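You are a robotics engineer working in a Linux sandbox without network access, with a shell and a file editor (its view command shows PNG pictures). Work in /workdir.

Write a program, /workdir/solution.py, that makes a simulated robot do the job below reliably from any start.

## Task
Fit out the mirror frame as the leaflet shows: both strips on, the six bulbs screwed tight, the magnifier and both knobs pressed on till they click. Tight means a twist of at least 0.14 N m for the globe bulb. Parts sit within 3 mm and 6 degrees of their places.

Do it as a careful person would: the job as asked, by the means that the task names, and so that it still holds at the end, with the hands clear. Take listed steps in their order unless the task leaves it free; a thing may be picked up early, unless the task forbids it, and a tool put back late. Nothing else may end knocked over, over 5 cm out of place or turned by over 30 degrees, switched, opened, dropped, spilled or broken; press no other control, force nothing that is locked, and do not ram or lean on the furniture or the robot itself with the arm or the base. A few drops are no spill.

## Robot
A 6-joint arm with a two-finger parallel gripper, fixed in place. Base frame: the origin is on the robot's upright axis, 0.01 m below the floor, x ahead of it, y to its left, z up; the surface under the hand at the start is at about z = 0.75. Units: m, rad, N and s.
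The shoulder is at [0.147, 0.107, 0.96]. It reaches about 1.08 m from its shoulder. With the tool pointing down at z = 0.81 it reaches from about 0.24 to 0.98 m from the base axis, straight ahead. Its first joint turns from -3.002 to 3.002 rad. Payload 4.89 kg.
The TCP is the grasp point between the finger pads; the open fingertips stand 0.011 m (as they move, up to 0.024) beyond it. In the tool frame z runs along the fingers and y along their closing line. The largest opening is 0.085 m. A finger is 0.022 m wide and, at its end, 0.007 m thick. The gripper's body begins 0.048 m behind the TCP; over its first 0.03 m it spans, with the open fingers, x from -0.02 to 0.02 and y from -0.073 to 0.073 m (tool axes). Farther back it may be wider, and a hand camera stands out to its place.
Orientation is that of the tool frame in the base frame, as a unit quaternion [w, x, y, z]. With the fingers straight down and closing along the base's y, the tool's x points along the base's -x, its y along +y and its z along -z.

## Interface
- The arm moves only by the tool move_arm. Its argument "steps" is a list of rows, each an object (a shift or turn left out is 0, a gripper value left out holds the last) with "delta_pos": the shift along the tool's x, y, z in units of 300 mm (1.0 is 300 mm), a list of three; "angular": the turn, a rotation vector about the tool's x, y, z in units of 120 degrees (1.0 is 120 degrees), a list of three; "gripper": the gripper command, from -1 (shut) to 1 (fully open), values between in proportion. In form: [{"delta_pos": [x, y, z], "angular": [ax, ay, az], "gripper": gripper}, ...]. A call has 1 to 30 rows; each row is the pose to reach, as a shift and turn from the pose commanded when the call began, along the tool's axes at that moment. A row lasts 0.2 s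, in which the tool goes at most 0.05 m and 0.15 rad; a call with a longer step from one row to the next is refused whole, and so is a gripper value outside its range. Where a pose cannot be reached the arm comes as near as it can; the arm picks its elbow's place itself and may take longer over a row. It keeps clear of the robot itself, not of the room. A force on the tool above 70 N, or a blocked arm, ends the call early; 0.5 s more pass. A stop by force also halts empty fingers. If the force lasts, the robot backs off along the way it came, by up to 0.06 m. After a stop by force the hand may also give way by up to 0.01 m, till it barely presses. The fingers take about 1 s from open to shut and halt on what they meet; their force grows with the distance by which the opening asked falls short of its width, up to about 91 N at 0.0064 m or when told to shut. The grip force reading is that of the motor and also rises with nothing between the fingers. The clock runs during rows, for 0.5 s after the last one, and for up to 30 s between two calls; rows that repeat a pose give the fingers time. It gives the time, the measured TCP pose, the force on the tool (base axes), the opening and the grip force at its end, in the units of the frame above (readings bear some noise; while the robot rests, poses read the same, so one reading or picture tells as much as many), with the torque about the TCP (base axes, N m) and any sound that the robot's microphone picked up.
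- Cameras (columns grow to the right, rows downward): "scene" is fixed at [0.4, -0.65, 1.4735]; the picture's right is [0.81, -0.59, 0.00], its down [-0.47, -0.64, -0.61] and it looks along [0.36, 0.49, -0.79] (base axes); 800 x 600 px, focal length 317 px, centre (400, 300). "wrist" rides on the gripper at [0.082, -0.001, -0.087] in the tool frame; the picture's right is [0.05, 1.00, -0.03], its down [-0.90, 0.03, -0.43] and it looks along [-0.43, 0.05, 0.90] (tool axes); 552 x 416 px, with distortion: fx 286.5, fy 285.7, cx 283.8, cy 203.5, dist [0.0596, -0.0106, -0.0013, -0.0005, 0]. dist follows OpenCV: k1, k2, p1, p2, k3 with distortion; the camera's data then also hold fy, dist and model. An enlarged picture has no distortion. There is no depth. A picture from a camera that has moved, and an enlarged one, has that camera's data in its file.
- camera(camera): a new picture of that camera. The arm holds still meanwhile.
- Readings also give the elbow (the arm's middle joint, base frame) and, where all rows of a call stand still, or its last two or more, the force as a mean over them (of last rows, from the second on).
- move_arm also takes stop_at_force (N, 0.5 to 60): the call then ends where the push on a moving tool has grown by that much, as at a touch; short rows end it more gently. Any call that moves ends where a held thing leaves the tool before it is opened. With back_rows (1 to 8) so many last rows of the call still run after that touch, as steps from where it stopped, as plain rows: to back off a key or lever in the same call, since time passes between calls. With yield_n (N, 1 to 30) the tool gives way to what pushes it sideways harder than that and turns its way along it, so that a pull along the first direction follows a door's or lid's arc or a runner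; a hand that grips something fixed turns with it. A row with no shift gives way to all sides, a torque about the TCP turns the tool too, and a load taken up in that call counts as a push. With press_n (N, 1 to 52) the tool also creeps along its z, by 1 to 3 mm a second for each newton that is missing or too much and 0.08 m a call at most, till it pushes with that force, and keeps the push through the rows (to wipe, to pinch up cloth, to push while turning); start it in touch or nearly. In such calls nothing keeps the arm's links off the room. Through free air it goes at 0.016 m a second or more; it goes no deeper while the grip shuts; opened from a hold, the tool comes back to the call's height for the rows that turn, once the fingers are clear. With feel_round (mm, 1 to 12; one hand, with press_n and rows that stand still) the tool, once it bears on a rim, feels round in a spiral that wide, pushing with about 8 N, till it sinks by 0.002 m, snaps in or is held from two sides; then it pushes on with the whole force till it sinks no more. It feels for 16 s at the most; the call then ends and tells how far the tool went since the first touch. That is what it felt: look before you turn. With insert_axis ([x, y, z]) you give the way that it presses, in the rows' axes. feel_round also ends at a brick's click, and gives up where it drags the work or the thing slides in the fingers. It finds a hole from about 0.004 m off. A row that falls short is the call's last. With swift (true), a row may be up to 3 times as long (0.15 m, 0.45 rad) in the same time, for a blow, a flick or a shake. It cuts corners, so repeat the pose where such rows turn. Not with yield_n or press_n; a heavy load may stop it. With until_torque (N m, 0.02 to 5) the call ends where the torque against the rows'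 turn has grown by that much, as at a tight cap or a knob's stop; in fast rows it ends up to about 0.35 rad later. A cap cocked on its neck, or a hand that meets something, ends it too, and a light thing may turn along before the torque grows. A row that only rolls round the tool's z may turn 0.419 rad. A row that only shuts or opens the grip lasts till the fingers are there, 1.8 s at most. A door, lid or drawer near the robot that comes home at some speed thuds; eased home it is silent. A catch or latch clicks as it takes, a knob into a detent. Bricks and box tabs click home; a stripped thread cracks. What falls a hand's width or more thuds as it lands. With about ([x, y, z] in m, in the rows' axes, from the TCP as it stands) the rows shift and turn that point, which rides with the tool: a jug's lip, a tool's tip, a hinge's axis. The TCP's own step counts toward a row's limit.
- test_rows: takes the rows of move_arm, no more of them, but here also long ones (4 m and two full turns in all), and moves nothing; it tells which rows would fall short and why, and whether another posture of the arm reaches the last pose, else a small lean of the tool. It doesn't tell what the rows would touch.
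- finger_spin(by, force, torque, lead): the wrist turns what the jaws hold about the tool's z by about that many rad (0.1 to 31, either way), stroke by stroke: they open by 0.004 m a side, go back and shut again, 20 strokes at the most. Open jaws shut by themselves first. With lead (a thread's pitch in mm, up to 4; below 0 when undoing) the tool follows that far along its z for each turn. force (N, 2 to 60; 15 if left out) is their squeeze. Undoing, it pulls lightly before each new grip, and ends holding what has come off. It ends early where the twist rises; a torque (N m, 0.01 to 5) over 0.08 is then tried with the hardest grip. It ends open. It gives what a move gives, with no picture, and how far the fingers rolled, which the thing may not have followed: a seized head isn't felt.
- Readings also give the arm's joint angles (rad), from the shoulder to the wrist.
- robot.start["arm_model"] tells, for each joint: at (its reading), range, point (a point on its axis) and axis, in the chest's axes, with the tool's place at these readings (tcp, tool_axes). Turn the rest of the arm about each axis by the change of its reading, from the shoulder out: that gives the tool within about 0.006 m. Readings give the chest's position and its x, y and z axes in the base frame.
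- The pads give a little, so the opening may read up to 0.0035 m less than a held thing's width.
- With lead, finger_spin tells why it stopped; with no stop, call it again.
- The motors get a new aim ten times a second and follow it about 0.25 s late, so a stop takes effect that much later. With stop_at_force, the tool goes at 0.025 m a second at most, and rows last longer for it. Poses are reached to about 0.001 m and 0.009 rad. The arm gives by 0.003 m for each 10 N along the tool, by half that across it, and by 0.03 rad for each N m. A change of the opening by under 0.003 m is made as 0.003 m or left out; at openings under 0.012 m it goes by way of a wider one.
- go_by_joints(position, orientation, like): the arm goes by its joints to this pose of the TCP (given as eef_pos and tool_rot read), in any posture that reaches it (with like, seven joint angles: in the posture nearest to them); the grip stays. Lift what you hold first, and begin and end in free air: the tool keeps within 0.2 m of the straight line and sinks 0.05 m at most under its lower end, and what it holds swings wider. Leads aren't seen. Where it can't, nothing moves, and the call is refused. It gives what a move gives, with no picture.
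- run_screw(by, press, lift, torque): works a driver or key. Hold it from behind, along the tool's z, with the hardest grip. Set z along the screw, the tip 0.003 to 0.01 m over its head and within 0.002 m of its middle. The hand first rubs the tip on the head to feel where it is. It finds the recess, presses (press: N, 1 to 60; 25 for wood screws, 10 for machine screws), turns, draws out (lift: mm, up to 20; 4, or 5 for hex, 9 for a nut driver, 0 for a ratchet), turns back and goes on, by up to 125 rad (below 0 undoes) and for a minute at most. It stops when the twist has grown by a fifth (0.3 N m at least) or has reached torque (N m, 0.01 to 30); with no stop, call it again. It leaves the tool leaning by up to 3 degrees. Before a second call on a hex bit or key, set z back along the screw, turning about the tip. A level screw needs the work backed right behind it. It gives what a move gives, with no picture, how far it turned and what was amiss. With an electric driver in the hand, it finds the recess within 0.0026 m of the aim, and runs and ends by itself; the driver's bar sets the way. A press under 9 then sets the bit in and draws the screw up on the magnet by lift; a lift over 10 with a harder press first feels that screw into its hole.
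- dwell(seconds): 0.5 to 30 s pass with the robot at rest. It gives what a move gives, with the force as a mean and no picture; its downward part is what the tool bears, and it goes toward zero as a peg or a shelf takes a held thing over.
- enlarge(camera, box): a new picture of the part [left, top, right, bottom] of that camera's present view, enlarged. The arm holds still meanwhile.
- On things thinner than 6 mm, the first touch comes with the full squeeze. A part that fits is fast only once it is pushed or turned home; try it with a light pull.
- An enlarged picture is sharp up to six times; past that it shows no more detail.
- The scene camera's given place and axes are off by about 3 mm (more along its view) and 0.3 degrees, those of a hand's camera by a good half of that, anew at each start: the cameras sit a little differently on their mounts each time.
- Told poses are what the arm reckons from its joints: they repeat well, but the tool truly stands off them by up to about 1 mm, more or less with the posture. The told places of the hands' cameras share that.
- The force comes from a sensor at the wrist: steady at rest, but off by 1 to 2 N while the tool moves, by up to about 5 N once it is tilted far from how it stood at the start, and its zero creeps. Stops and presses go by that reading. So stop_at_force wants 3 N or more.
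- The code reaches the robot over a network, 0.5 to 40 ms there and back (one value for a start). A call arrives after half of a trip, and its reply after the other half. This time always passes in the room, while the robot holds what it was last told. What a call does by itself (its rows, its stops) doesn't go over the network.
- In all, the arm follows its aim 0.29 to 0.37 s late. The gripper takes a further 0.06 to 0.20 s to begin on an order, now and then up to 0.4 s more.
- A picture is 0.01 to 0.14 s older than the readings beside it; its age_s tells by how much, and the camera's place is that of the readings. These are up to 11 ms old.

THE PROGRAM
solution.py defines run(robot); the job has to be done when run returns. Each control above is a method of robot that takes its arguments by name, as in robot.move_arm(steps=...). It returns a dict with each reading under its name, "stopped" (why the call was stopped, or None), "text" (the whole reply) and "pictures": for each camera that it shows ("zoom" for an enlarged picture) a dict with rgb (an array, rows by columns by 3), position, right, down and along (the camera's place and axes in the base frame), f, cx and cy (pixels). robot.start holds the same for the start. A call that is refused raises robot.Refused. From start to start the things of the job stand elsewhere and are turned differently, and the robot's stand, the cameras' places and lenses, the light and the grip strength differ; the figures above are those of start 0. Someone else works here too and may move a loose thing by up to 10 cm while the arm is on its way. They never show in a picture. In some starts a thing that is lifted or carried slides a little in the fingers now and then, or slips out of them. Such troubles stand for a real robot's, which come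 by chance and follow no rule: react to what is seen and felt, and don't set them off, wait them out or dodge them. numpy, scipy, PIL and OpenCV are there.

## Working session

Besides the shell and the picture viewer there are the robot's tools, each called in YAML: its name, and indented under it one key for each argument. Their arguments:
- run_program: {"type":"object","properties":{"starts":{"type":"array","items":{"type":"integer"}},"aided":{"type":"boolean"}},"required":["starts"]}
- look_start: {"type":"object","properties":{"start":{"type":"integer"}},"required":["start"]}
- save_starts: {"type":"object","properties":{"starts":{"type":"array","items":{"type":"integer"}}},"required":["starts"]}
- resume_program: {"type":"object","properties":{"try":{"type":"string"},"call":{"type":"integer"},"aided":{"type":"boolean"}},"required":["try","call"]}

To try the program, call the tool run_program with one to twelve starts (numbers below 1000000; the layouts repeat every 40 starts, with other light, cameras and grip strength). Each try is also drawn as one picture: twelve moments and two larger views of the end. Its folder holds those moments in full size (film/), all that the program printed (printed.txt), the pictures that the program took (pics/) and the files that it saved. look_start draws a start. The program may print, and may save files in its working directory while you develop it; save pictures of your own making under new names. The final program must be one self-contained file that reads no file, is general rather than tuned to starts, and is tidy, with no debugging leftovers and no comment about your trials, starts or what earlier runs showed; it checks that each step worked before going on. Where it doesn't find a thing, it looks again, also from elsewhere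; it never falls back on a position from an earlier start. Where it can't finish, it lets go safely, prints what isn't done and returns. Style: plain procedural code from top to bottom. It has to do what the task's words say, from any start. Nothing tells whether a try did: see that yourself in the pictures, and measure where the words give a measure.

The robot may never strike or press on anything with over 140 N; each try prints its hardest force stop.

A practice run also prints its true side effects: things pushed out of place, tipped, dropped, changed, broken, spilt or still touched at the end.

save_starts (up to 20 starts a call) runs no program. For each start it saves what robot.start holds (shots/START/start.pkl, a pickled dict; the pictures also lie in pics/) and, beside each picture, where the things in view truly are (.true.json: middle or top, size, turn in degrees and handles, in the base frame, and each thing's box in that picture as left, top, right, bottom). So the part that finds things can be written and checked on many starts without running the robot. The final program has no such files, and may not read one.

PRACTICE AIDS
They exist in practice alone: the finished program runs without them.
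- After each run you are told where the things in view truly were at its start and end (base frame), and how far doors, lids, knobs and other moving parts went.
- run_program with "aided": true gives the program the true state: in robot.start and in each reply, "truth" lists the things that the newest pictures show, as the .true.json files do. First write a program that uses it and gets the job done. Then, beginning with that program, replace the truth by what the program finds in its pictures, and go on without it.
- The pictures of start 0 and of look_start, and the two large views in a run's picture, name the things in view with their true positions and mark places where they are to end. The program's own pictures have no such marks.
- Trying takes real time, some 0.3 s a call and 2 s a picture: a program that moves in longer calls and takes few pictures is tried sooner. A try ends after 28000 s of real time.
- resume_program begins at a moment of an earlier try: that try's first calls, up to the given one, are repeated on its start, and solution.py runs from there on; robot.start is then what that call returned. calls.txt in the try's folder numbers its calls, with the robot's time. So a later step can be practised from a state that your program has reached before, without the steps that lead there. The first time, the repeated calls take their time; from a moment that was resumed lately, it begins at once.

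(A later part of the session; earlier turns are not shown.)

```bash
cd /workdir && wc -l src/*.py && cat src/f_carry.py
```

```text
  179 src/a_shapes.py
  352 src/b_vision.py
  120 src/c_arm.py
  124 src/d_room.py
  175 src/e_look.py
  240 src/f_carry.py
  230 src/g_job.py
 1420 total
# ---------------------------------------------------------------- taking and setting down

# Ways to hold each kind: how far the fingertips pass its origin, the tool's slant against its axis
# (above zero with the camera on the lower side), and the shift along its x. The fingers close along its y.
HOLDS = {"strip": ((0.008, 0.006), (0.0,), (0.0, -0.02, 0.02, -0.04, 0.04, -0.06, 0.06)),
         "magnifier": ((0.002, -0.001), (0.0, -0.35, 0.35), (0.0,)),
         "knob": ((0.005, 0.0015), np.arange(-2.4, 2.5, 0.2), (0.0,)),
         "bulb": ((0.015, 0.010, 0.005), np.arange(0.2, 2.3, 0.1), (0.0,))}
WEB = 0.054  # the width of a strip between two of its holes
SQUEEZE = 0.005  # how much narrower than a part the fingers are asked to be
PADS_GIVE = 0.0035  # how much narrower than a part the opening may read
# Heights over its fitted place at which a part enters its seat, is surely in, and at the lowest rests unfastened.
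ENTERS = {"strip": 0.012, "magnifier": 0.0055, "knob": 0.012, "bulb": 0.0175}
CAUGHT = {"strip": 0.005, "magnifier": 0.0032, "knob": 0.006, "bulb": 0.0138}
RESTS = {"strip": 0.0, "magnifier": 0.0012, "knob": 0.0012, "bulb": 0.0065}
LET_GO = 0.011  # how much wider than a part the fingers open at its seat
AIMS = 0.0015 * np.array([[0, 0], [0, 0], [1, 0], [-1, 0], [0, 1], [0, -1], [2, 0], [-2, 0]])  # tried in turn at a seat
PUSH = 0.055  # the stroke with which a part that is hemmed in is pushed


def width_of(thing):
    return thing["s"] * thing.get("width", WIDTH[thing["kind"]])


def spins_of(kind):
    """The turns about its z that leave a part looking the same."""
    return turn_z(np.arange(0, 6.2, np.pi if kind == "strip" else np.pi / 12))


def tool_pose(held, places, axes):
    """Where the tool has to be for the held thing to have those poses."""
    return places - axes @ held["R"].T @ held["c"], axes @ held["R"].T


def hold_costs(world, held, places, axes, slack):
    """What it costs to hold a thing in each of those poses, with the ways there and back."""
    places, axes = tool_pose(held, places, axes)
    backs = [places - back * axes[..., 2] for back in (0.0, 0.025, 0.05)]
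    costs = np.max([strain(at, axes) for at in (places, backs[-1], places + 0.04 * UP)], axis=0)
    costs += world["setbacks"] * world["random"].uniform(0, 1, len(costs))
    balls = hand_balls(width_of(held), width_of(held) + slack)
    for at, weight in zip(backs, (1.0, 0.3, 0.3)):
        able = costs < NO_WAY
        if able.any():
            more = crowding(world, at[able], axes[able], balls)
            costs[able] += np.where(more < NO_WAY, weight * more, more)
    return costs


def holds_of(thing):
    """The ways to hold a thing, as its poses in the tool's axes, each with a cost."""
    depths, slants, shifts = HOLDS[thing["kind"]]
    for depth, slant, shift in itertools.product(depths, slants, shifts):
        axes = turn([0, -slant, 0]) @ DOWN
        place = (fingertip(width_of(thing)) - depth * thing["s"]) * UP - shift * axes[0]
        yield dict(thing, c=place, R=axes.T), 4 * depths.index(depth) ** 2 + 60 * abs(shift)
    if thing["kind"] == "strip":  # where its sides are blocked, a corner of each finger goes into a hole
        for side, shift in itertools.product((-1, 1), (-0.039, 0.039)):
            axes = turn_z(np.pi / 2) @ turn([0, -side * 0.7, 0]) @ DOWN
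            corner = np.array([side * 0.011, 0.0, fingertip(thing["s"] * WEB)])
            yield dict(thing, c=corner - [shift * thing["s"], 0.0, -0.0045] @ axes, R=axes.T, width=WEB), 20.0


def plan_grasp(world, thing, goals):
    """The cheapest way to take a thing so that it can be set down in one of the goals' poses."""
    others = without(world, thing)
    spin = 0.0 if thing["kind"] == "strip" else np.arctan2(thing["R"][2, 1], thing["R"][2, 0])
    poses, best = thing["R"] @ turn_z(spin) @ spins_of(thing["kind"]), {"cost": NO_WAY}
    for held, cost in holds_of(thing):
        ending = None
        for slack, dislike in ((0.02, 0.0), (0.008, 2.0 - world["setbacks"] % 4)):
            costs = hold_costs(others, held, thing["c"], poses, slack) + dislike + cost
            if costs.min() < best["cost"]:
                ending = ending or (hold_costs(others, held, *goals[:2], LET_GO) + goals[2]).min(initial=NO_WAY)
                if costs.min() + ending < best["cost"]:
                    best = {"cost": costs.min() + ending, "thing": thing, "held": held, "slack": slack,
                            "axes": poses[costs.argmin()]}
    return best


def seat_goals(world, seat):
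    """The poses in which a part rests in a seat, with no cost of their own."""
    kind, place = seat
    axes = world["frame"]["R"] @ turn_z(np.pi / 2) @ spins_of(kind)
    return spot(world["frame"], [place + RESTS[kind] * UP] * len(axes)), axes, np.zeros(len(axes))


def spare_goals(world, thing):
    """Poses in which a part can be laid aside on a board, at a cost that is least where it is easy to take."""
    kind, goals = thing["kind"], []
    rests = {"strip": [(0.0, 0.0105)], "magnifier": [(0.0, HALF_HEIGHT)], "bulb": [(1.24, GLOBE)],
             "knob": [(0.0, HALF_HEIGHT), (np.pi / 2, 0.013), (-np.pi / 2, 0.013)]}[kind]
    others = [world["frame"]] + without(world, thing)["things"]
    for base, (tilt, height) in itertools.product(things_of(world, "board") + [world["frame"]], rests):
        x, y, heading = world["random"].uniform([-0.07, -0.09, 0], [0.03, 0.09, 2 * np.pi], (300, 3)).T
        places = spot(base, np.stack([x, y, 0 * x + height + 0.001], 1))
        axes = turn_z(heading) @ turn([0, tilt, 0])
        balls = thing["s"] * np.array(BALLS[kind])
        middles = places[:, None] + balls[:, :3] @ axes.transpose(0, 2, 1) + 0.002 * UP
        shifts = np.vstack([0 * UP] + [circle_edge(0, radius, 6)[:, :3] for radius in (0.015, 0.035)])
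        room = [(gap(others, middles + shift) - balls[:, 3]).min(1) for shift in shifts]
        costs = NO_WAY * (room[0] < 0) + 2.0 * np.less(room, 0).sum(0) + 4 * abs(tilt) + 20 * (base["kind"] == "frame")
        costs += 5 * (kind == "bulb") * (1 + (axes[..., 2] * unit(places * [1, 1, 0])).sum(1))
        goals += [(places[i], axes[i], costs[i]) for i in np.argsort(costs)[:12]]
    return tuple(map(np.array, zip(*goals)))


def holds_on(hand):
    """Whether something keeps the fingers from the opening that they were asked for."""
    return bool(hand["held"]) and abs(hand["width"] - width_of(hand["held"])) < PADS_GIVE


def pick(hand, world, plan):
    """Take a thing as planned, after a last look at it from just in front of the fingers."""
    thing, held = plan["thing"], plan["held"]
    place, axes = tool_pose(held, thing["c"], plan["axes"])
    travel(hand, world, place - 0.05 * axes[:, 2] + 0.02 * UP, axes)
    seen = refine(thing, [close_up(hand, thing["c"], 0.07)], [0.001, 0.001, 0.0005, 0.02, 0.02, 0.02])
    if seen["share"] < 0.4 or distance(seen["c"], thing["c"]) > 0.004:
        raise Trouble(f"the {thing['kind']} is not where it was")
    place = place + seen["c"] - thing["c"]
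    grip(hand, width_of(held) + plan["slack"])
    move(hand, place - 0.045 * axes[:, 2], axes, 0.001)
    touch(hand, place, 5, 0.004)
    if distance(hand["c"], place) > 0.0025:
        move(hand, place - 0.05 * axes[:, 2], axes)
        raise Trouble(f"the fingers met something on their way to the {thing['kind']}")
    grip(hand, width_of(held) - SQUEEZE)
    hand["held"] = dict(held, c=held["c"] + (place - hand["c"]) @ axes * [1, 0, 1])
    if not holds_on(hand):
        let_go(hand, world, plan["slack"])
        raise Trouble(f"the fingers missed the {thing['kind']}")
    forget(world, thing)
    follow(hand, hand["c"] + np.outer([0.003, 0.008, 0.015, 0.025, 0.04], UP), np.array([axes] * 5))


def let_go(hand, world, slack):
    """Open the fingers and draw them back along the tool."""
    width, hand["held"] = max(hand["width"], width_of(hand["held"])), None
    grip(hand, width + slack)
    follow(hand, hand["c"] - np.outer([0.0, 0.01, 0.03, 0.05], hand["R"][:, 2]), np.array([hand["R"]] * 4))


def check_held(hand):
    """See how the held thing sits in the fingers now."""
    held, random = hand["held"], np.random.default_rng(0)
    expected, kind = carried(hand, held), held["kind"]
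    middle, radius = {"strip": (0, 0.09), "magnifier": (0, 0.042), "knob": (0, 0.028), "bulb": (-0.015, 0.052)}[kind]
    views = [view_in(expected, close_up(hand, spot(expected, middle * UP), radius))]
    views[0]["clear"][3:-3, 3:-3] = GRAIN  # the fingers hide nothing of what is between them
    # A bulb is seen broadside, which hardly shows a swing toward the camera.
    swing = np.array([0.06, 0.003, 1e-5] if kind == "bulb" else [0.02, 0.06, 0.02 if kind == "strip" else 1e-5])
    shifts, turns = random.normal(size=(2, 3000, 3))
    slid = best_pose(kind, shifts * [0.005, 0.0003, 0.005], turn(turns * swing * [1, 3, 1]), held["s"], views,
                     [0.002, 0.0002, 0.002], swing)
    slack, reaches = [0.004, 0.0005, 0.004, *(swing / 2)], (0.002, 0.0015, 0.0015, 0.001, 0.0006, 0.0006)
    same, slid = (refine(start, views, slack, reaches) for start in (dict(held, c=0 * UP, R=np.eye(3)), slid))
    found = slid if slid["share"] > same["share"] + 0.05 else same
    if found["share"] < 0.3 or not holds_on(hand):
        raise Trouble(f"the {kind} was not seen in the fingers")
    hand["held"] = carried(held, found)


def best_goal(hand, world, goals):
    costs = hold_costs(world, hand["held"], *goals[:2], LET_GO) + goals[2]
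    return {"c": goals[0][costs.argmin()], "R": goals[1][costs.argmin()]}


def lay_aside(hand, world):
    """Set the held thing down on a free spot."""
    goal = best_goal(hand, world, spare_goals(world, hand["held"]))
    place, axes = tool_pose(hand["held"], goal["c"], goal["R"])
    travel(hand, world, place + 0.035 * UP, axes)
    touch(hand, place - 0.005 * UP, 3, 0.002)
    world["things"].append(dict(carried(hand, hand["held"]), width=WIDTH[hand["held"]["kind"]]))
    let_go(hand, world, LET_GO)


def push_free(hand, world, thing):
    """With the shut fingertips, push a part that is hemmed in a little way toward where there is most room."""
    others = without(world, thing)
    balls, rolls, pushes = balls_of(thing), np.linspace(-2.5, 2.5, 21), []
    for way in circle_edge(0, 1.0, 36)[:, :3]:
        back = (balls[:, 3] - (balls[:, :3] - thing["c"]) @ way).max()
        start = thing["c"] - (back + 0.02) * way + (fingertip(0.0) - 0.004) * UP
        costs = upright_costs(world, start, rolls, 0.0)
        costs += sum(upright_costs(others, start + along * way, rolls, 0.0) for along in (0.02, 0.04, PUSH))
        room = [(gap([world["frame"]] + others["things"], balls[:, :3] + along * way) - balls[:, 3]).min()
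                for along in (0.015, 0.03, 0.045)]
        if costs.min() < NO_WAY and min(room) > -0.003:
            pushes.append((room[-1] - 0.0001 * costs.min(), start, way, rolls[costs.argmin()]))
    if not pushes:
        raise Trouble(f"the {thing['kind']} is out of the fingers' reach")
    _, start, way, angle = max(pushes, key=lambda push: push[0])
    axes = axes_for(start, -UP, angle)
    grip(hand, 0.0)
    travel(hand, world, start + 0.05 * UP, axes)
    touch(hand, start, 4, 0.004)
    touch(hand, hand["c"] + PUSH * way, 4, 0.002)
    move(hand, hand["c"] - 0.003 * way + 0.06 * UP, axes)


def rock_in(hand, axes):
    """Rock a bulb under a light push till it sinks no farther, so that its cap doesn't stay cocked in the socket."""
    phase = np.linspace(0, 2 * np.pi, 15)
    sway = np.outer(0.0025 * np.sin(phase), axes[:, 0]) + np.outer(0.0008 * np.sin(2 * phase), axes[:, 1])
    for _ in range(3):
        height = hand["c"][2]
        send(hand, hand["c"] + sway, [hand["R"]] * len(sway), press_n=6, insert_axis=(-UP @ hand["R"]).tolist())
        if hand["c"][2] > height - 0.0008:
            return


def insert(hand, world, seat):
    """Carry the held part over its seat, line the two up in a picture, lower it in and let go."""
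    kind, scale = seat[0], world["frame"]["s"]
    rise = scale * (ENTERS[kind] - RESTS[kind]) * UP
    goal = best_goal(hand, world, seat_goals(world, seat))
    in_frame = relative(world["frame"], goal)
    travel(hand, world, *tool_pose(hand["held"], goal["c"] + rise + 0.025 * UP, goal["R"]))
    hand["heard"] = ""
    for x, y in AIMS:
        check_held(hand)
        frame = refit_frame(hand, world, [close_up(hand, goal["c"], 0.2)], [0.001, 0.001, 0.0003, 1e-5, 1e-5, 0.003],
                            (0.003, 0.002, 0.001, 0.001))
        if frame["share"] < 0.35 or has_moved(world, frame):
            raise Trouble("the frame is not where it was")
        goal = carried(frame, in_frame)
        place, axes = tool_pose(hand["held"], goal["c"] + goal["R"] @ [x, y, 0.0], goal["R"])
        move(hand, place + rise + 0.004 * UP, axes, 0.0004)
        touch(hand, place - 0.005 * UP, 7 if kind == "bulb" else 12, 0.001)
        if kind == "bulb" and -0.0035 < hand["c"][2] - place[2] < rise[2] - 0.001:
            rock_in(hand, goal["R"])
        if -0.0035 < hand["c"][2] - place[2] < scale * (CAUGHT[kind] - RESTS[kind]):
            world["things"].append(dict(hand["held"], **goal))
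            return let_go(hand, world, LET_GO)
        move(hand, place + rise + 0.015 * UP, axes)
    raise Trouble(f"the {kind} did not go into its seat")
```

```bash
cd /workdir && cat src/g_job.py
```

```text
# ---------------------------------------------------------------- the job

# The seats in the leaflet's order: the kind of part and the place of its origin in the frame.
SEATS = ([("strip", np.array([x, 0.0, 0.0105])) for x in (-0.12, 0.12)]
         + [("magnifier", np.append(RECESS[:2], 0.003))]
         + [("knob", np.append(pin[:2], 0.0087)) for pin in PINS]
         + [("bulb", np.append(socket[:2], 0.047)) for socket in SOCKETS])
SEATED, TIGHT = 0.3, 0.18  # N m: the twist of a bulb on its seat, and the 0.14 asked with a margin for noise
LEAD = 0.00046  # how far a bulb sinks for each rad
LAST_TURN = 6.0  # rad: within this of where it should be home, a bulb is turned in steps


def loose(world, kind):
    return [thing for thing in things_of(world, kind) if "fitted" not in thing]


def missing(world):
    return sum(COUNT[kind] - len(things_of(world, kind)) for kind in WIDTH)


def sitting_in(world, seat):
    """The part that sits in a seat, if there is one."""
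    kind, place = seat
    for thing in loose(world, kind):
        there = relative(world["frame"], thing)
        miss = there["c"] - thing["s"] * place
        highest = {"strip": 0.0025, "magnifier": 0.004, "knob": 0.009, "bulb": 0.016}[kind]
        square = tilt_of(thing) < 0.15 and (kind != "strip" or np.hypot(*there["R"][::2, 0]) < 0.025)
        if np.hypot(*miss[:2]) < (0.005 if kind == "bulb" else 0.0025) and miss[2] < highest and square:
            return thing
    return None


def lying_on(world, thing):
    """The other loose parts that are in the way of lifting a thing."""
    balls = balls_of(thing)
    higher = [other for kind in WIDTH for other in loose(world, kind) if other["c"][2] > thing["c"][2]]
    return [other for other in higher if (gap([other], balls[:, :3] + 0.01 * UP) < balls[:, 3] - 0.003).any()]


def fetch(hand, world, seat):
    """Take up a part for a seat; what lies on it, or the part itself if it lies badly, is laid aside first."""
    kind, goals = seat[0], seat_goals(world, seat)

    def rank(thing):  # first what has fallen on the frame, then what is easiest to take
        cost = plan_grasp(world, thing, goals)["cost"] + 100 * len(lying_on(world, thing))
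        return not over_frame(world, thing["c"]), cost

    for _ in range(5):
        if not loose(world, kind) or missing(world) > world["unseen"]:
            take_stock(hand, world)
            world["unseen"] = missing(world)
        if not loose(world, kind):
            raise Trouble(f"no {kind} was found")
        where = min(loose(world, kind), key=rank)["c"]
        for radius in (0.13 if kind == "strip" else 0.09, 0.18):
            inspect(hand, world, where, radius)
            if missing(world) <= world["unseen"]:
                break
        part = min(loose(world, kind), key=lambda thing: distance(thing["c"], where), default=None)
        if not part or distance(part["c"], where) > radius:
            continue
        in_the_way = lying_on(world, part)
        plan = plan_grasp(world, part, goals)
        if plan["cost"] < NO_WAY and not in_the_way:
            return pick(hand, world, plan)
        around = [thing for other in WIDTH for thing in loose(without(world, part), other)
                  if gap([part], thing["c"]) < 0.07]
        plans = (plan_grasp(world, thing, spare_goals(world, thing)) for thing in in_the_way + [part] + around)
        plan = next((plan for plan in plans if plan["cost"] < NO_WAY), None)
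        if plan:
            pick(hand, world, plan)
            lay_aside(hand, world)
        else:
            push_free(hand, world, part)
    raise Trouble(f"no {kind} could be taken")


def press_home(hand, world, thing, centre):
    """Press a part down with the shut fingertips till it clicks."""
    def clicked():
        return "snap" in hand["heard"] or "click" in hand["heard"]

    place = np.append(centre[:2], thing["c"][2] + thing["s"] * HALF_HEIGHT + fingertip(0.0))
    rolls = np.linspace(-2.5, 2.5, 21)
    costs = upright_costs(world, place + 0.012 * UP, rolls, 0.0) + 0.1 * abs(rolls)
    axes = axes_for(place, -UP, rolls[costs.argmin()])
    grip(hand, 0.0)
    travel(hand, world, place + 0.03 * UP, axes)
    move(hand, place + 0.006 * UP, axes, 0.001)
    touch(hand, place - 0.012 * UP, 4, 0.002)
    if hand["c"][2] < place[2] - 0.005 and not clicked():
        raise Trouble(f"the {thing['kind']} was not felt in its seat")
    for force in (25, 40, 52, 52):
        if not clicked():
            send(hand, [hand["c"]] * 3, [hand["R"]] * 3, press_n=force)
    if not clicked():
        send(hand, hand["c"] - np.outer([0.001, 0.002, 0.003, 0.003], UP), [hand["R"]] * 4)
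    move(hand, place + 0.06 * UP, axes)
    if not clicked():
        raise Trouble(f"the {thing['kind']} did not click")


def stroke_range(world, place, width):
    """The longest range of the last joint in which the hand can turn freely at a place."""
    rolls = np.linspace(-3.0, 2.8, 30)
    others = dict(world, things=[thing for thing in world["things"] if thing["kind"] != "bulb"])
    costs = upright_costs(others, place, rolls, width)
    for limit in (0.5, 2.0, 4.0, np.inf):
        free = max(np.split(rolls, np.flatnonzero(costs > costs.min() + limit)), key=len)
        if len(free) > 7:
            return free[1], free[-1]


def is_tight(twists):
    """Whether a bulb has met its seat, or has long been tight while the pads slip on it."""
    return twists[-1] >= SEATED or (twists[-1] >= TIGHT and np.sum(np.greater(twists, TIGHT)) > 24)


def stroke(hand, progress, last):
    """Turn the gripped bulb on: fast while it runs free, then in steps that shrink as the twist grows."""
    twists = progress["twists"]
    for _ in range(150):
        before, free = hand["roll"], progress["left"] - LAST_TURN
        if is_tight(twists) or before > last - 0.2:
            return
        if progress["easy"] and free > 0.2:
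            progress["easy"] = not roll(hand, min(last - before, free), press_n=3, until_torque=0.1)
        else:
            rise = max(twists[-2:]) - min(np.median(twists[:9]), 0.035)
            angle = 0.14 if rise < 0.025 else 0.05 if rise < 0.045 else 0.012
            send(hand, [hand["c"] - LEAD * angle * UP], [hand["R"] @ turn_z(angle)])
        twists.append(abs(hand["twist"] - np.mean(progress["zeros"])))
        progress["left"] -= hand["roll"] - before


def screw_in(hand, world, bulb, centre):
    """Turn a bulb in, stroke by stroke, till it is home and takes the twist asked."""
    width, place = width_of(bulb), np.append(centre[:2], bulb["c"][2] + 0.006)
    first, last = stroke_range(world, place - 0.01 * UP, width + LET_GO)
    axes = axes_for(place, -UP, first)
    grip(hand, width + LET_GO)
    travel(hand, world, place + 0.06 * UP, axes)
    # Till its twist has been felt, a bulb is taken to be nearly tight.
    progress = {"left": (bulb["c"][2] - centre[2]) / bulb["s"] / LEAD, "easy": True, "twists": [0.1],
                "zeros": [hand["twist"]]}
    move(hand, place + 0.04 * UP, axes, 0.001)
    touch(hand, place, 5, 0.004)
    if distance(hand["c"], place) > 0.003:
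        raise Trouble("the fingers met something on their way to the bulb")
    for _ in range(int((progress["left"] + LAST_TURN) / (last - first - 0.2)) + 1):
        roll(hand, first - hand["roll"])
        move(hand, np.append(place[:2], hand["c"][2]), axes, 0.0005)
        progress["zeros"].append(hand["twist"])
        grip(hand, width - SQUEEZE)
        if hand["width"] < width - PADS_GIVE:
            raise Trouble("the bulb was not felt between the fingers")
        stroke(hand, progress, last)
        grip(hand, width + LET_GO)
        if is_tight(progress["twists"]):
            break
    move(hand, place + 0.06 * UP, hand["R"])
    if not is_tight(progress["twists"]) or progress["left"] > 1.25 * LAST_TURN:
        raise Trouble("the bulb did not screw home")


def recover(hand, world):
    """Get the hand empty and clear after a setback, and look for what has slipped out of it."""
    lost = hand["held"] and not holds_on(hand)
    if lost:
        hand["held"] = None
    where = np.append(hand["c"][:2], world["frame"]["c"][2])
    if not hand["held"] and hand["width"] > 0.012:
        grip(hand, hand["width"] + 0.008)
    move(hand, np.append(hand["c"][:2], max(hand["c"][2], where[2] + 0.1)), hand["R"])
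    if hand["held"]:
        lay_aside(hand, world)
    if lost:
        inspect(hand, world, where, 0.16)


def fit_part(hand, world, seat):
    """Fill one seat, going on after each setback from what is then seen. Tells whether it worked."""
    kind, place = seat
    for setbacks in range(8):
        world["setbacks"] = setbacks
        try:
            if setbacks:
                recover(hand, world)
                inspect(hand, world, spot(world["frame"], place), 0.13)
            if not sitting_in(world, seat):
                fetch(hand, world, seat)
                insert(hand, world, seat)
                inspect(hand, world, spot(world["frame"], place), 0.13 if kind == "strip" else 0.1)
            thing, centre = sitting_in(world, seat), spot(world["frame"], place)
            if not thing:
                raise Trouble(f"the {kind} does not sit in its seat")
            if kind == "bulb":
                screw_in(hand, world, thing, centre)
            elif kind != "strip":
                press_home(hand, world, thing, centre)
            thing.update(c=centre, fitted=True)
            return True
        except (Trouble, hand["robot"].Refused) as trouble:
            print(f"Setback: {trouble}.")
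    return False


def stand_clear(hand, world):
    """Set down whatever is still held and lift the hand away from the work."""
    for _ in range(3):
        try:
            recover(hand, world)
            return move(hand, np.append(hand["c"][:2], world["table"] + 0.3), hand["R"])
        except (Trouble, hand["robot"].Refused) as trouble:
            print(f"Setback: {trouble}.")


def run(robot):
    hand, undone = make_hand(robot), list(SEATS)
    world = {"things": [], "unseen": 0, "setbacks": 0, "clutter": (np.zeros(2), np.ones((1, 1))),
             "random": np.random.default_rng(0)}
    try:
        calibrate(hand, world)
        while undone and fit_part(hand, world, undone[0]):
            undone.pop(0)
        stand_clear(hand, world)
    except (Trouble, robot.Refused) as trouble:
        print(f"Stopped: {trouble}.")
    print("Not fitted: " + ", ".join(kind for kind, _ in undone) + "." if undone else "The mirror is fitted out.")
```

```bash
cd /workdir && cat src/a_shapes.py src/c_arm.py src/d_room.py
```

```text
"""Fit out the mirror frame in the leaflet's order: strips, magnifier, knobs, bulbs.

Every thing is a dict with its kind, its place c, its axes R (z is up once it is fitted) and
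its scale s. Things are found by matching their edges in several pictures of the hand camera.
Lengths are in metres, and the sizes of the kit are given for a scale of 1.
"""
import itertools

import cv2
import numpy as np
from scipy.spatial.transform import Rotation

UP = np.array([0.0, 0.0, 1.0])
DOWN = np.diag([-1.0, 1.0, -1.0])  # the tool's axes with the fingers straight down

# The frame's origin is the middle of its top face; so are those of a strip and of a board's plate.
FRAME_THICKNESS = 0.025
SOCKETS = np.array([[x, y, 0.0106] for x in (-0.12, 0.12) for y in (-0.078, 0.0, 0.078)])
PINS = np.array([[-0.06, -0.088, 0.012], [0.06, -0.088, 0.012]])
RECESS = np.array([0.0, -0.088, -0.0014])
STRIP_HOLES = np.array([[x, 0.0, 0.0] for x in (-0.078, 0.0, 0.078)])
BOARD_HOLES = np.array([[0.072, y, 0.019] for y in (-0.08, 0.0, 0.08)])
LEAFLET_SLOPE = 1.133  # its origin is the middle of its foot
# A bulb's origin is the middle of its globe; knobs and the magnifier have theirs at half height.
GLOBE = 0.0225
BULB_LENGTH = 0.0525  # from the middle of the globe to the tip of the cap
HALF_HEIGHT = 0.0085
WIDTH = {"strip": 0.042, "magnifier": 0.052, "knob": 0.026, "bulb": 2 * GLOBE}
COUNT = {"strip": 2, "magnifier": 1, "knob": 2, "bulb": 6, "board": 2}

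# Rims of the round parts: radius, height, and the (outward, upward) normals of the two faces.
RIMS = {
    "knob": [(0.0115, 0.0085, (0, 1), (0.7, 0.7)), (0.013, 0.007, (0.7, 0.7), (1, 0)),
             (0.013, -0.0085, (1, 0), (0, -1)), (0.0032, -0.0075, (0, -1), (0, -1))],
    "magnifier": [(0.023, 0.0085, (0, 1), (0, 1)), (0.026, 0.0077, (0.7, 0.7), (1, 0)),
                  (0.026, -0.0077, (1, 0), (0, -1))],
    "bulb": [(0.0102, -0.036, (0.94, -0.35), (0, -1))],
}
# Points of their smooth flanks: radius, height, and the outward and upward parts of the normal.
FLANKS = {
    "knob": [(0.013, z, 1, 0) for z in (-0.005, 0.0, 0.004)],
    "magnifier": [(0.026, z, 1, 0) for z in (-0.004, 0.004)],
    "bulb": [(0.0102 + 0.372 * h, h - 0.036, 0.937, -0.349) for h in np.linspace(0.001, 0.021, 7)]
    + [(0.0068, z, 1, 0) for z in (-0.040, -0.043, -0.046)],
}
# The ring by which each kind is first noticed: radius, blur, heights over the table, how many to try.
RINGS = {"strip": (0.0126, 0.001, np.arange(0.008, 0.052, 0.004), 16),
         "magnifier": (0.0255, 0.0018, np.arange(0.014, 0.056, 0.004), 12),
         "knob": (0.0128, 0.0018, np.arange(0.010, 0.056, 0.004), 30),
         "bulb": (0.0235, 0.002, np.arange(0.020, 0.092, 0.006), 21),
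         "board": (0.0073, 0.001, np.array([0.025]), 16)}
# Pale and yellow, as weights of a picture's brightness, warmth and redness.
HUES = {"bulb": (0.0, -1.0, 0.0), "magnifier": (0.0, -1.0, 0.0), "knob": (0.0, 1.0, -1.5)}
# The share of a thing's edges that has to be seen for it to count as found.
LEAST_SHARE = {"strip": 0.55, "board": 0.35, "magnifier": 0.45, "knob": 0.58, "bulb": 0.63}


class Trouble(Exception):
    """A step did not work."""


# ---------------------------------------------------------------- geometry

def unit(v):
    return v / (np.linalg.norm(v, axis=-1, keepdims=True) + 1e-12)


def turn(vector):
    return Rotation.from_rotvec(vector).as_matrix()


def turn_z(angle):
    return turn(np.multiply.outer(angle, UP))


def turn_of(matrix):
    return Rotation.from_matrix(matrix).as_rotvec()


def tilt_of(thing):
    return np.arccos(np.clip(thing["R"][2, 2], -1, 1))


def distance(a, b):
    return np.linalg.norm(np.subtract(a, b), axis=-1)


def spot(thing, point):
    """A point of a thing in the base frame."""
    return thing["c"] + thing["s"] * np.asarray(point) @ thing["R"].T


def relative(base, thing):
    """A thing with its pose in the axes of another."""
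    return dict(thing, c=(thing["c"] - base["c"]) @ base["R"], R=base["R"].T @ thing["R"])


def carried(base, thing):
    """A thing whose pose is given in the axes of another, back in the base frame."""
    return dict(thing, c=base["c"] + base["R"] @ thing["c"], R=base["R"] @ thing["R"])


def circle_edge(centre, radius, count=16):
    """Rows of a point, its tangent and the side from which it is seen."""
    angle = (np.arange(count) + 0.5) * 2 * np.pi / count
    out = np.stack([np.cos(angle), np.sin(angle), 0 * angle], 1)
    return np.hstack([centre + radius * out, np.cross(UP, out), 0 * out + UP])


def polygon_edge(corners, counts, far_side_only=False):
    """The same for a polygon that runs anticlockwise."""
    rows = []
    for a, b, count in zip(np.array(corners), np.roll(corners, -1, 0), itertools.cycle(counts)):
        points = a + np.outer((np.arange(count) + 0.5) / count, b - a)
        tangent = 0 * points + unit(b - a)
        rows.append(np.hstack([points, tangent, np.cross(UP, tangent) if far_side_only else 0 * points + UP]))
    return np.vstack(rows)


def rectangle(x0, x1, y0, y1, z):
    return [[x0, y0, z], [x1, y0, z], [x1, y1, z], [x0, y1, z]]


FLAT_EDGES = {
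    "frame": np.vstack([circle_edge(c, 0.0071) for c in SOCKETS]
                       + [circle_edge(RECESS, 0.0264, 32),
                          polygon_edge(rectangle(-0.0898, 0.0898, -0.0518, 0.1147, 0.0008), [20]),
                          polygon_edge(rectangle(-0.15, 0.15, -0.125, 0.125, 0.0), [20], True)]),
    "strip": np.vstack([circle_edge(c, 0.0126) for c in STRIP_HOLES]
                       + [polygon_edge(rectangle(-0.112, 0.112, -0.021, 0.021, 0.0), [18, 5])]),
    "board": np.vstack([circle_edge(c, 0.0073, 10) for c in BOARD_HOLES]
                       + [polygon_edge(rectangle(0.052, 0.092, -0.12, 0.12, 0.019), [3, 14]),
                          polygon_edge(rectangle(-0.105, 0.105, -0.13, 0.13, 0.0), [12])]),
    "leaflet": polygon_edge(rectangle(-0.21, 0.21, 0.0, 0.29, 0.0), [16, 14]),
}


def behind_ball(points, eye, height, radius):
    """Which points a ball on the z axis hides from the eye."""
    offset = points - height * UP
    along = (offset * unit(points - eye)).sum(-1)
    return (along > 0.002) & ((offset ** 2).sum(-1) - along ** 2 < radius ** 2)


def globe_outline(eye):
    ray, ratio = unit(eye), GLOBE / np.linalg.norm(eye, axis=-1, keepdims=True)
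    across = unit(np.cross(ray, [0.6, 0.0, -0.8]))
    angle = np.arange(32)[:, None] * np.pi / 16
    radial = np.cos(angle) * across + np.sin(angle) * np.cross(ray, across)
    points = GLOBE * (ratio * ray + np.sqrt(1 - ratio ** 2) * radial)
    return points, np.cross(ray, radial), points[..., 2] > -0.011


def outline(kind, eye):
    """Edge points, tangents and visibility in a thing's own axes, for each place of the eye."""
    eye = eye[:, None]
    if kind == "globe":
        return globe_outline(eye)
    if kind in FLAT_EDGES:
        points, tangents, side = np.split(FLAT_EDGES[kind][None], 3, axis=2)
        return points, tangents, ((eye - points) * side).sum(-1) > 0
    pieces = [globe_outline(eye)] if kind == "bulb" else []
    for radius, height, *normals in RIMS[kind]:
        points, tangents, _ = np.split(circle_edge(height * UP, radius, 12 if kind == "bulb" else 20), 3, axis=1)
        faces = [out * np.cross(tangents, UP) + up * UP for out, up in normals]
        seen = np.maximum(*[((eye - points) * face).sum(-1) for face in faces]) > 0
        pieces.append((points + 0 * eye, tangents + 0 * eye, seen))
    radius, height, out, up = np.array(FLANKS[kind]).T[..., None]
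    level = eye * [1, 1, 0]
    cosine = (radius - up * (eye[..., 2:] - height) / out) / (np.linalg.norm(level, axis=-1, keepdims=True) + 1e-9)
    for sign in (-1, 1):
        radial = unit(cosine * level + sign * np.sqrt(np.maximum(1 - cosine ** 2, 0)) * np.cross(UP, level))
        pieces.append((radius * radial + height * UP, out * UP - up * radial, (abs(cosine) < 0.8)[..., 0]))
    points, tangents, seen = (np.concatenate(piece, axis=1) for piece in zip(*pieces))
    if kind == "bulb":
        seen &= ~behind_ball(points, eye, 0.0, GLOBE) & ~behind_ball(points, eye, -0.026, 0.0125)
    return points, tangents, seen


# ---------------------------------------------------------------- the arm

SHOULDER = np.array([0.06, 0.0, 0.96])  # on the axis of the first joint
FOLDED = 0.23  # with the end of the forearm nearer than this, the arm may meet itself
OPEN = 0.085
TURN_UNIT = np.radians(120)


def fingertip(width):
    """How far the fingertips stand beyond the TCP at an opening."""
    return 0.011 + 0.057 * (np.sqrt(1 - (width / 0.114 - 0.103) ** 2) - 0.767)


def wrist_for(places, alongs):
    """For tool places and z axes: the wrist's middle, the normal of the arm's plane, the way to the forearm."""
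    wrist = places - 0.242 * alongs
    x, y = (wrist - SHOULDER)[..., 0], (wrist - SHOULDER)[..., 1]
    heading = np.arctan2(y, x) - np.arcsin(0.134 / np.maximum(np.hypot(x, y), 0.14))
    side = np.stack([-np.sin(heading), np.cos(heading), 0 * heading], -1)
    return wrist, side, unit(np.cross(side, alongs))


def roll_for(places, axes):
    """The angle of the last joint."""
    back = wrist_for(places, axes[..., 2])[2]
    return np.arctan2(-(back * axes[..., 1]).sum(-1), (back * axes[..., 0]).sum(-1))


def axes_for(places, alongs, rolls):
    """The tool's axes at given angles of the last joint."""
    back = wrist_for(places, alongs)[2]
    return np.stack([back, np.cross(alongs, back), alongs], -1) @ turn_z(rolls)


def stretch(places, alongs):
    """How far out the end of the forearm is, how far it could be at that height, and the way outward."""
    wrist, side, back = wrist_for(places, alongs)
    joint = wrist + 0.1 * back - SHOULDER
    most = np.sqrt(np.maximum(0.812 ** 2 - joint[..., 2] ** 2, 0.1))
    return (joint * np.cross(side, UP)).sum(-1), most, unit((wrist - SHOULDER) * [1, 1, 0])


def within_reach(places, alongs, least=FOLDED):
    """The nearest places at the same heights at which the arm is neither stretched nor folded up."""
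    for _ in range(3):
        out, most, outward = stretch(places, alongs)
        places = places + (np.clip(out, least, most) - out)[..., None] * outward
    return places


def path(*poses):
    """Places and axes, a row apart, through the poses; the last joint never passes its stop."""
    places, axes = map(np.array, zip(*poses))
    least = min(FOLDED, stretch(places, axes[..., 2])[0].min() - 0.002)
    corners = np.column_stack([places, axes[..., 2], roll_for(places, axes)])
    fine = np.vstack([np.linspace(a, b, 400) for a, b in zip(corners, corners[1:])])
    places = within_reach(fine[:, :3], unit(fine[:, 3:6]), least)
    axes = axes_for(places, unit(fine[:, 3:6]), fine[:, 6])
    turns = np.linalg.norm(turn_of(axes[1:] @ axes[:-1].transpose(0, 2, 1)), axis=1)
    rows = np.cumsum(np.maximum(distance(places[1:], places[:-1]) / 0.04, turns / 0.12) + 1e-9)
    picks = np.searchsorted(rows, np.linspace(0, rows[-1], int(rows[-1]) + 2)[1:]) + 1
    return places[picks], axes[picks]


def read(hand, reply):
    """Take over the readings of a reply; gives why the call was stopped, if it was."""
    w, x, y, z = reply["tool_rot"]
    hand.update(c=np.array(reply["eef_pos"], float), R=Rotation.from_quat([x, y, z, w]).as_matrix(),
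                width=reply["gripper_width"], roll=reply["joint angles"][-1], twist=reply["ft_torque"][2])
    hand["heard"] += str(reply.get("heard") or "")
    return reply.get("stopped")


def send(hand, places, axes, **options):
    """One call of move_arm through poses of the base frame."""
    rows = [{"delta_pos": ((place - hand["c"]) @ hand["R"] / 0.3).tolist(),
             "angular": (turn_of(hand["R"].T @ pose) / TURN_UNIT).tolist()} for place, pose in zip(places, axes)]
    return read(hand, hand["robot"].move_arm(steps=rows, **options))


def follow(hand, places, axes):
    """Go along a path, in calls that turn by less than half a turn, and come to rest at its end."""
    rows = np.minimum(np.arange(len(places) + 2), len(places) - 1)
    for call in np.array_split(rows, len(rows) // 20 + 1):
        stopped = send(hand, places[call], axes[call])
        if stopped:
            raise Trouble(f"the arm was stopped: {stopped}")


def move(hand, place, axes, within=0.003):
    """Go straight to a pose and make up for what the arm falls short by."""
    for _ in range(3):
        places, poses = path((hand["c"], hand["R"]), (place, axes))
        if distance(hand["c"], places[-1]) < within and np.linalg.norm(turn_of(hand["R"].T @ poses[-1])) < 12 * within:
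            return
        follow(hand, places, poses)
    if distance(hand["c"], places[-1]) > 0.004 or np.linalg.norm(turn_of(hand["R"].T @ poses[-1])) > 0.04:
        raise Trouble("the arm did not reach its pose")


def touch(hand, place, force, step):
    """Go straight to a place in short steps, but only till the tool meets something."""
    while True:
        count = int(distance(hand["c"], place) / step) + 1
        places = np.linspace(hand["c"], place, count + 1)[1:31]
        if send(hand, places, [hand["R"]] * len(places), stop_at_force=force) or count <= 30:
            return


def grip(hand, width):
    read(hand, hand["robot"].move_arm(steps=[{"gripper": float(np.clip(2 * width / OPEN - 1, -1, 1))}]))


def roll(hand, angle, **options):
    """Roll the tool about its z."""
    angles = np.linspace(0, angle, int(abs(angle) / 0.4) + 2)[1:]
    rows = [{"angular": [0.0, 0.0, float(part / TURN_UNIT)]} for part in angles]
    return read(hand, hand["robot"].move_arm(steps=rows, **options))


# ---------------------------------------------------------------- keeping clear

# Things as obstacles are columns: the middle of the top, two half sizes, level and all-round rounding.
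COLUMNS = {
    "frame": [(0, 0, 0, 0.15, 0.125, 0, 0)] + [(x, y, 0.012, 0, 0, 0.012, 0) for x, y, _ in SOCKETS]
    + [(*pin, 0, 0, 0.003, 0) for pin in PINS],
    "board": [(0, 0, 0, 0.105, 0.13, 0, 0), (0.072, 0, 0.019, 0.02, 0.12, 0, 0)],
    "leaflet": [(0, 0.145, 0, 0.21, 0.145, 0, 0.004)],
    "strip": [(0, 0, 0, 0.112, 0.021, 0, 0)],
    "magnifier": [(0, 0, HALF_HEIGHT, 0, 0, 0.026, 0)],
    "knob": [(0, 0, 0.005, 0, 0, 0.007, 0.007)],
    "bulb": [(0, 0, 0, 0, 0, 0, GLOBE), (0, 0, -0.025, 0, 0, 0, 0.014), (0, 0, -0.045, 0, 0, 0, 0.008)],
}
# Things in the hand are balls: the middle and the radius.
BALLS = {
    "strip": [(x, y, -0.005, 0.005) for x in np.linspace(-0.107, 0.107, 13) for y in (-0.016, 0.016)],
    "magnifier": [(*point[:3], 0.008) for point in circle_edge(0, 0.018, 8)],
    "knob": [(*point[:3], 0.008) for point in circle_edge(0, 0.005, 4)],
    "bulb": [(0, 0, 0, GLOBE), (0, 0, -0.025, 0.013), (0, 0, -0.045, 0.0068)],
}
CLUTTER_HEIGHT = 0.19
MAP_HALF, MAP_STEP = (0.6, 0.9), 0.005
TABLE_TONES = (0.45, 0.2, 0.15)  # how much the bare table varies in brightness, warmth and redness
NO_WAY = 1000.0  # the cost of a pose that cannot be taken


def gap(things, points):
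    """The distance of each point from the nearest of the things."""
    least = np.full(points.shape[:-1], np.inf)
    for thing in things:
        axes = thing["R"] if thing["kind"] in FLAT_EDGES or tilt_of(thing) < 0.5 else np.eye(3)
        for *top, half_x, half_y, level, around in COLUMNS[thing["kind"]]:
            x, y, z = np.moveaxis((points - spot(thing, top)) @ axes / thing["s"], -1, 0)
            out = np.hypot(np.maximum(abs(x) - half_x, 0), np.maximum(abs(y) - half_y, 0)) - level
            least = np.minimum(least, thing["s"] * (np.hypot(np.maximum(out, 0), np.maximum(z, 0)) - around))
    return least


def clutter_gap(world, points):
    """The distance of each point from whatever else stands on the table."""
    corner, spaces = world["clutter"]
    cells = np.clip((points[..., :2] - corner) / MAP_STEP + 0.5, 0, np.array(spaces.shape[::-1]) - 1).astype(int)
    above = np.maximum(points[..., 2] - world["table"] - CLUTTER_HEIGHT, 0)
    return np.hypot(spaces[cells[..., 1], cells[..., 0]], above)


def map_clutter(world, views):
    """Note where other things may stand: where the table doesn't look bare, and anywhere far from the kit."""
    grid = level_grid(world["frame"]["c"], MAP_HALF, world["table"], MAP_STEP)
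    space = gap([world["frame"]] + world["things"], grid)
    votes = np.zeros(space.shape)
    for view in views:
        pixels = project(view, grid)[0]
        clear, tone = sample(view, "clear", pixels) > 0.99, sample(view, "small", pixels) / TABLE_TONES
        beside = clear & (space > 0.015) & (space < 0.07)
        if beside.sum() > 300:
            votes += clear * ((distance(tone, np.median(tone[beside], axis=0)) < 1) - 0.35)
    bare, patch = np.uint8((votes > 0) | (space < 0.03)), np.ones((5, 5), np.uint8)
    rim = max(cv2.findContours(bare, cv2.RETR_EXTERNAL, cv2.CHAIN_APPROX_SIMPLE)[0], key=cv2.contourArea)
    covered = cv2.fillConvexPoly(0 * bare, cv2.convexHull(rim), 1) > bare
    covered = cv2.dilate(cv2.erode(np.uint8(covered), patch), patch, iterations=2)
    free = ((space < 0.1) & (covered == 0)) | (grid[..., 0] < world["frame"]["c"][0] - 0.2)
    world["clutter"] = grid[0, 0, :2], MAP_STEP * cv2.distanceTransform(np.uint8(free), cv2.DIST_L2, 5)


def balls_of(thing):
    balls = np.array(BALLS[thing["kind"]])
    return np.column_stack([spot(thing, balls[:, :3]), thing["s"] * balls[:, 3]])


def hand_balls(*widths):
    """Balls, in the tool's axes, that outline the hand and its camera with the fingers at those openings."""
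    balls = [(0, 0, z, 0.04) for z in (-0.11, -0.145, -0.18)]
    balls += [(-0.036, 0, -0.1, 0.024), (0.05, 0, -0.11, 0.02), (0.083, 0, -0.098, 0.026)]
    for side in (-1, 1):
        balls += [(0, side * 0.016, -0.075, 0.03), (0, side * 0.05, -0.07, 0.023)]
        for width in widths:
            finger = [(x, out, back, 0.001) for x in (-0.01, 0, 0.01) for out, back in
                      ((0.001, 0.001), (0.0065, 0.001), (0.0135, 0.006), (0.0135, 0.017), (0.0135, 0.028))]
            balls += [(x, side * (width / 2 + out), fingertip(width) - back, radius)
                      for x, out, back, radius in finger + [(0, 0.02, 0.05, 0.014)]]
    return np.array(balls)


def crowding(world, places, axes, balls, room=0.005):
    """A cost for each pose of the tool that grows as the hand or the wrist comes near anything."""
    wrist, side, back = wrist_for(places, axes[..., 2])
    joints = np.stack([wrist] + [wrist + 0.1 * back - across * side for across in (0.0, 0.07, 0.14)], 1)
    points = np.concatenate([places[:, None] + balls[:, :3] @ axes.transpose(0, 2, 1), joints], 1)
    radii = np.append(balls[:, 3], [0.062] * 4)
    known = np.minimum(gap([world["frame"]] + world["things"], points), points[..., 2] - world["table"])
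    near, unsure = (np.clip(1 - (space - radii) / (room + 0.4 * radii), 0, 2) ** 3 @ np.where(radii > 0.01, 4.0, 1.0)
                    for space in (known, clutter_gap(world, points)))
    return near + 30 * np.log1p(unsure / 30) + NO_WAY * (known < radii).any(1)


def strain(places, axes):
    """A cost for each pose of the tool that grows with its lean and toward the arm's limits."""
    alongs, rolls = axes[..., 2], abs(roll_for(places, axes))
    out, most, _ = stretch(places, alongs)
    sideways = abs((wrist_for(places, alongs)[1] * alongs).sum(-1))
    lean = np.arccos(np.clip(-alongs[:, 2], -1, 1))
    limits = np.array([(FOLDED - out) / 0.085, (out - most + 0.03) / 0.027, (sideways - 0.65) / 0.2,
                       (rolls - 2.6) / 0.35, (lean - 0.8) / 0.4]).clip(0)
    return 2 * lean ** 2 + 4 * (limits ** 2).sum(0) + NO_WAY * (limits > 1).any(0)


def upright_costs(world, place, rolls, width):
    """The cost of having the tool straight down at a place, for angles of the last joint."""
    places = np.tile(place, (len(rolls), 1))
    return crowding(world, places, axes_for(places, 0 * places - UP, rolls), hand_balls(width))


def travel(hand, world, place, axes):
    """Go up, across and down to a pose, no higher than it takes to stay clear."""
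    balls = np.vstack([hand_balls(hand["width"])] + ([balls_of(hand["held"])] if hand["held"] else []))
    ways = [path((hand["c"], hand["R"]), (np.append(hand["c"][:2], height), hand["R"]),
                 (np.append(place[:2], height), axes), (place, axes))
            for height in max(hand["c"][2], place[2]) + np.arange(0, 0.28, 0.03)]
    costs = [crowding(world, *way, balls, 0.025).sum() + 0.3 * level for level, way in enumerate(ways)]
    follow(hand, *ways[np.argmin(costs)])
    move(hand, place, axes)
```

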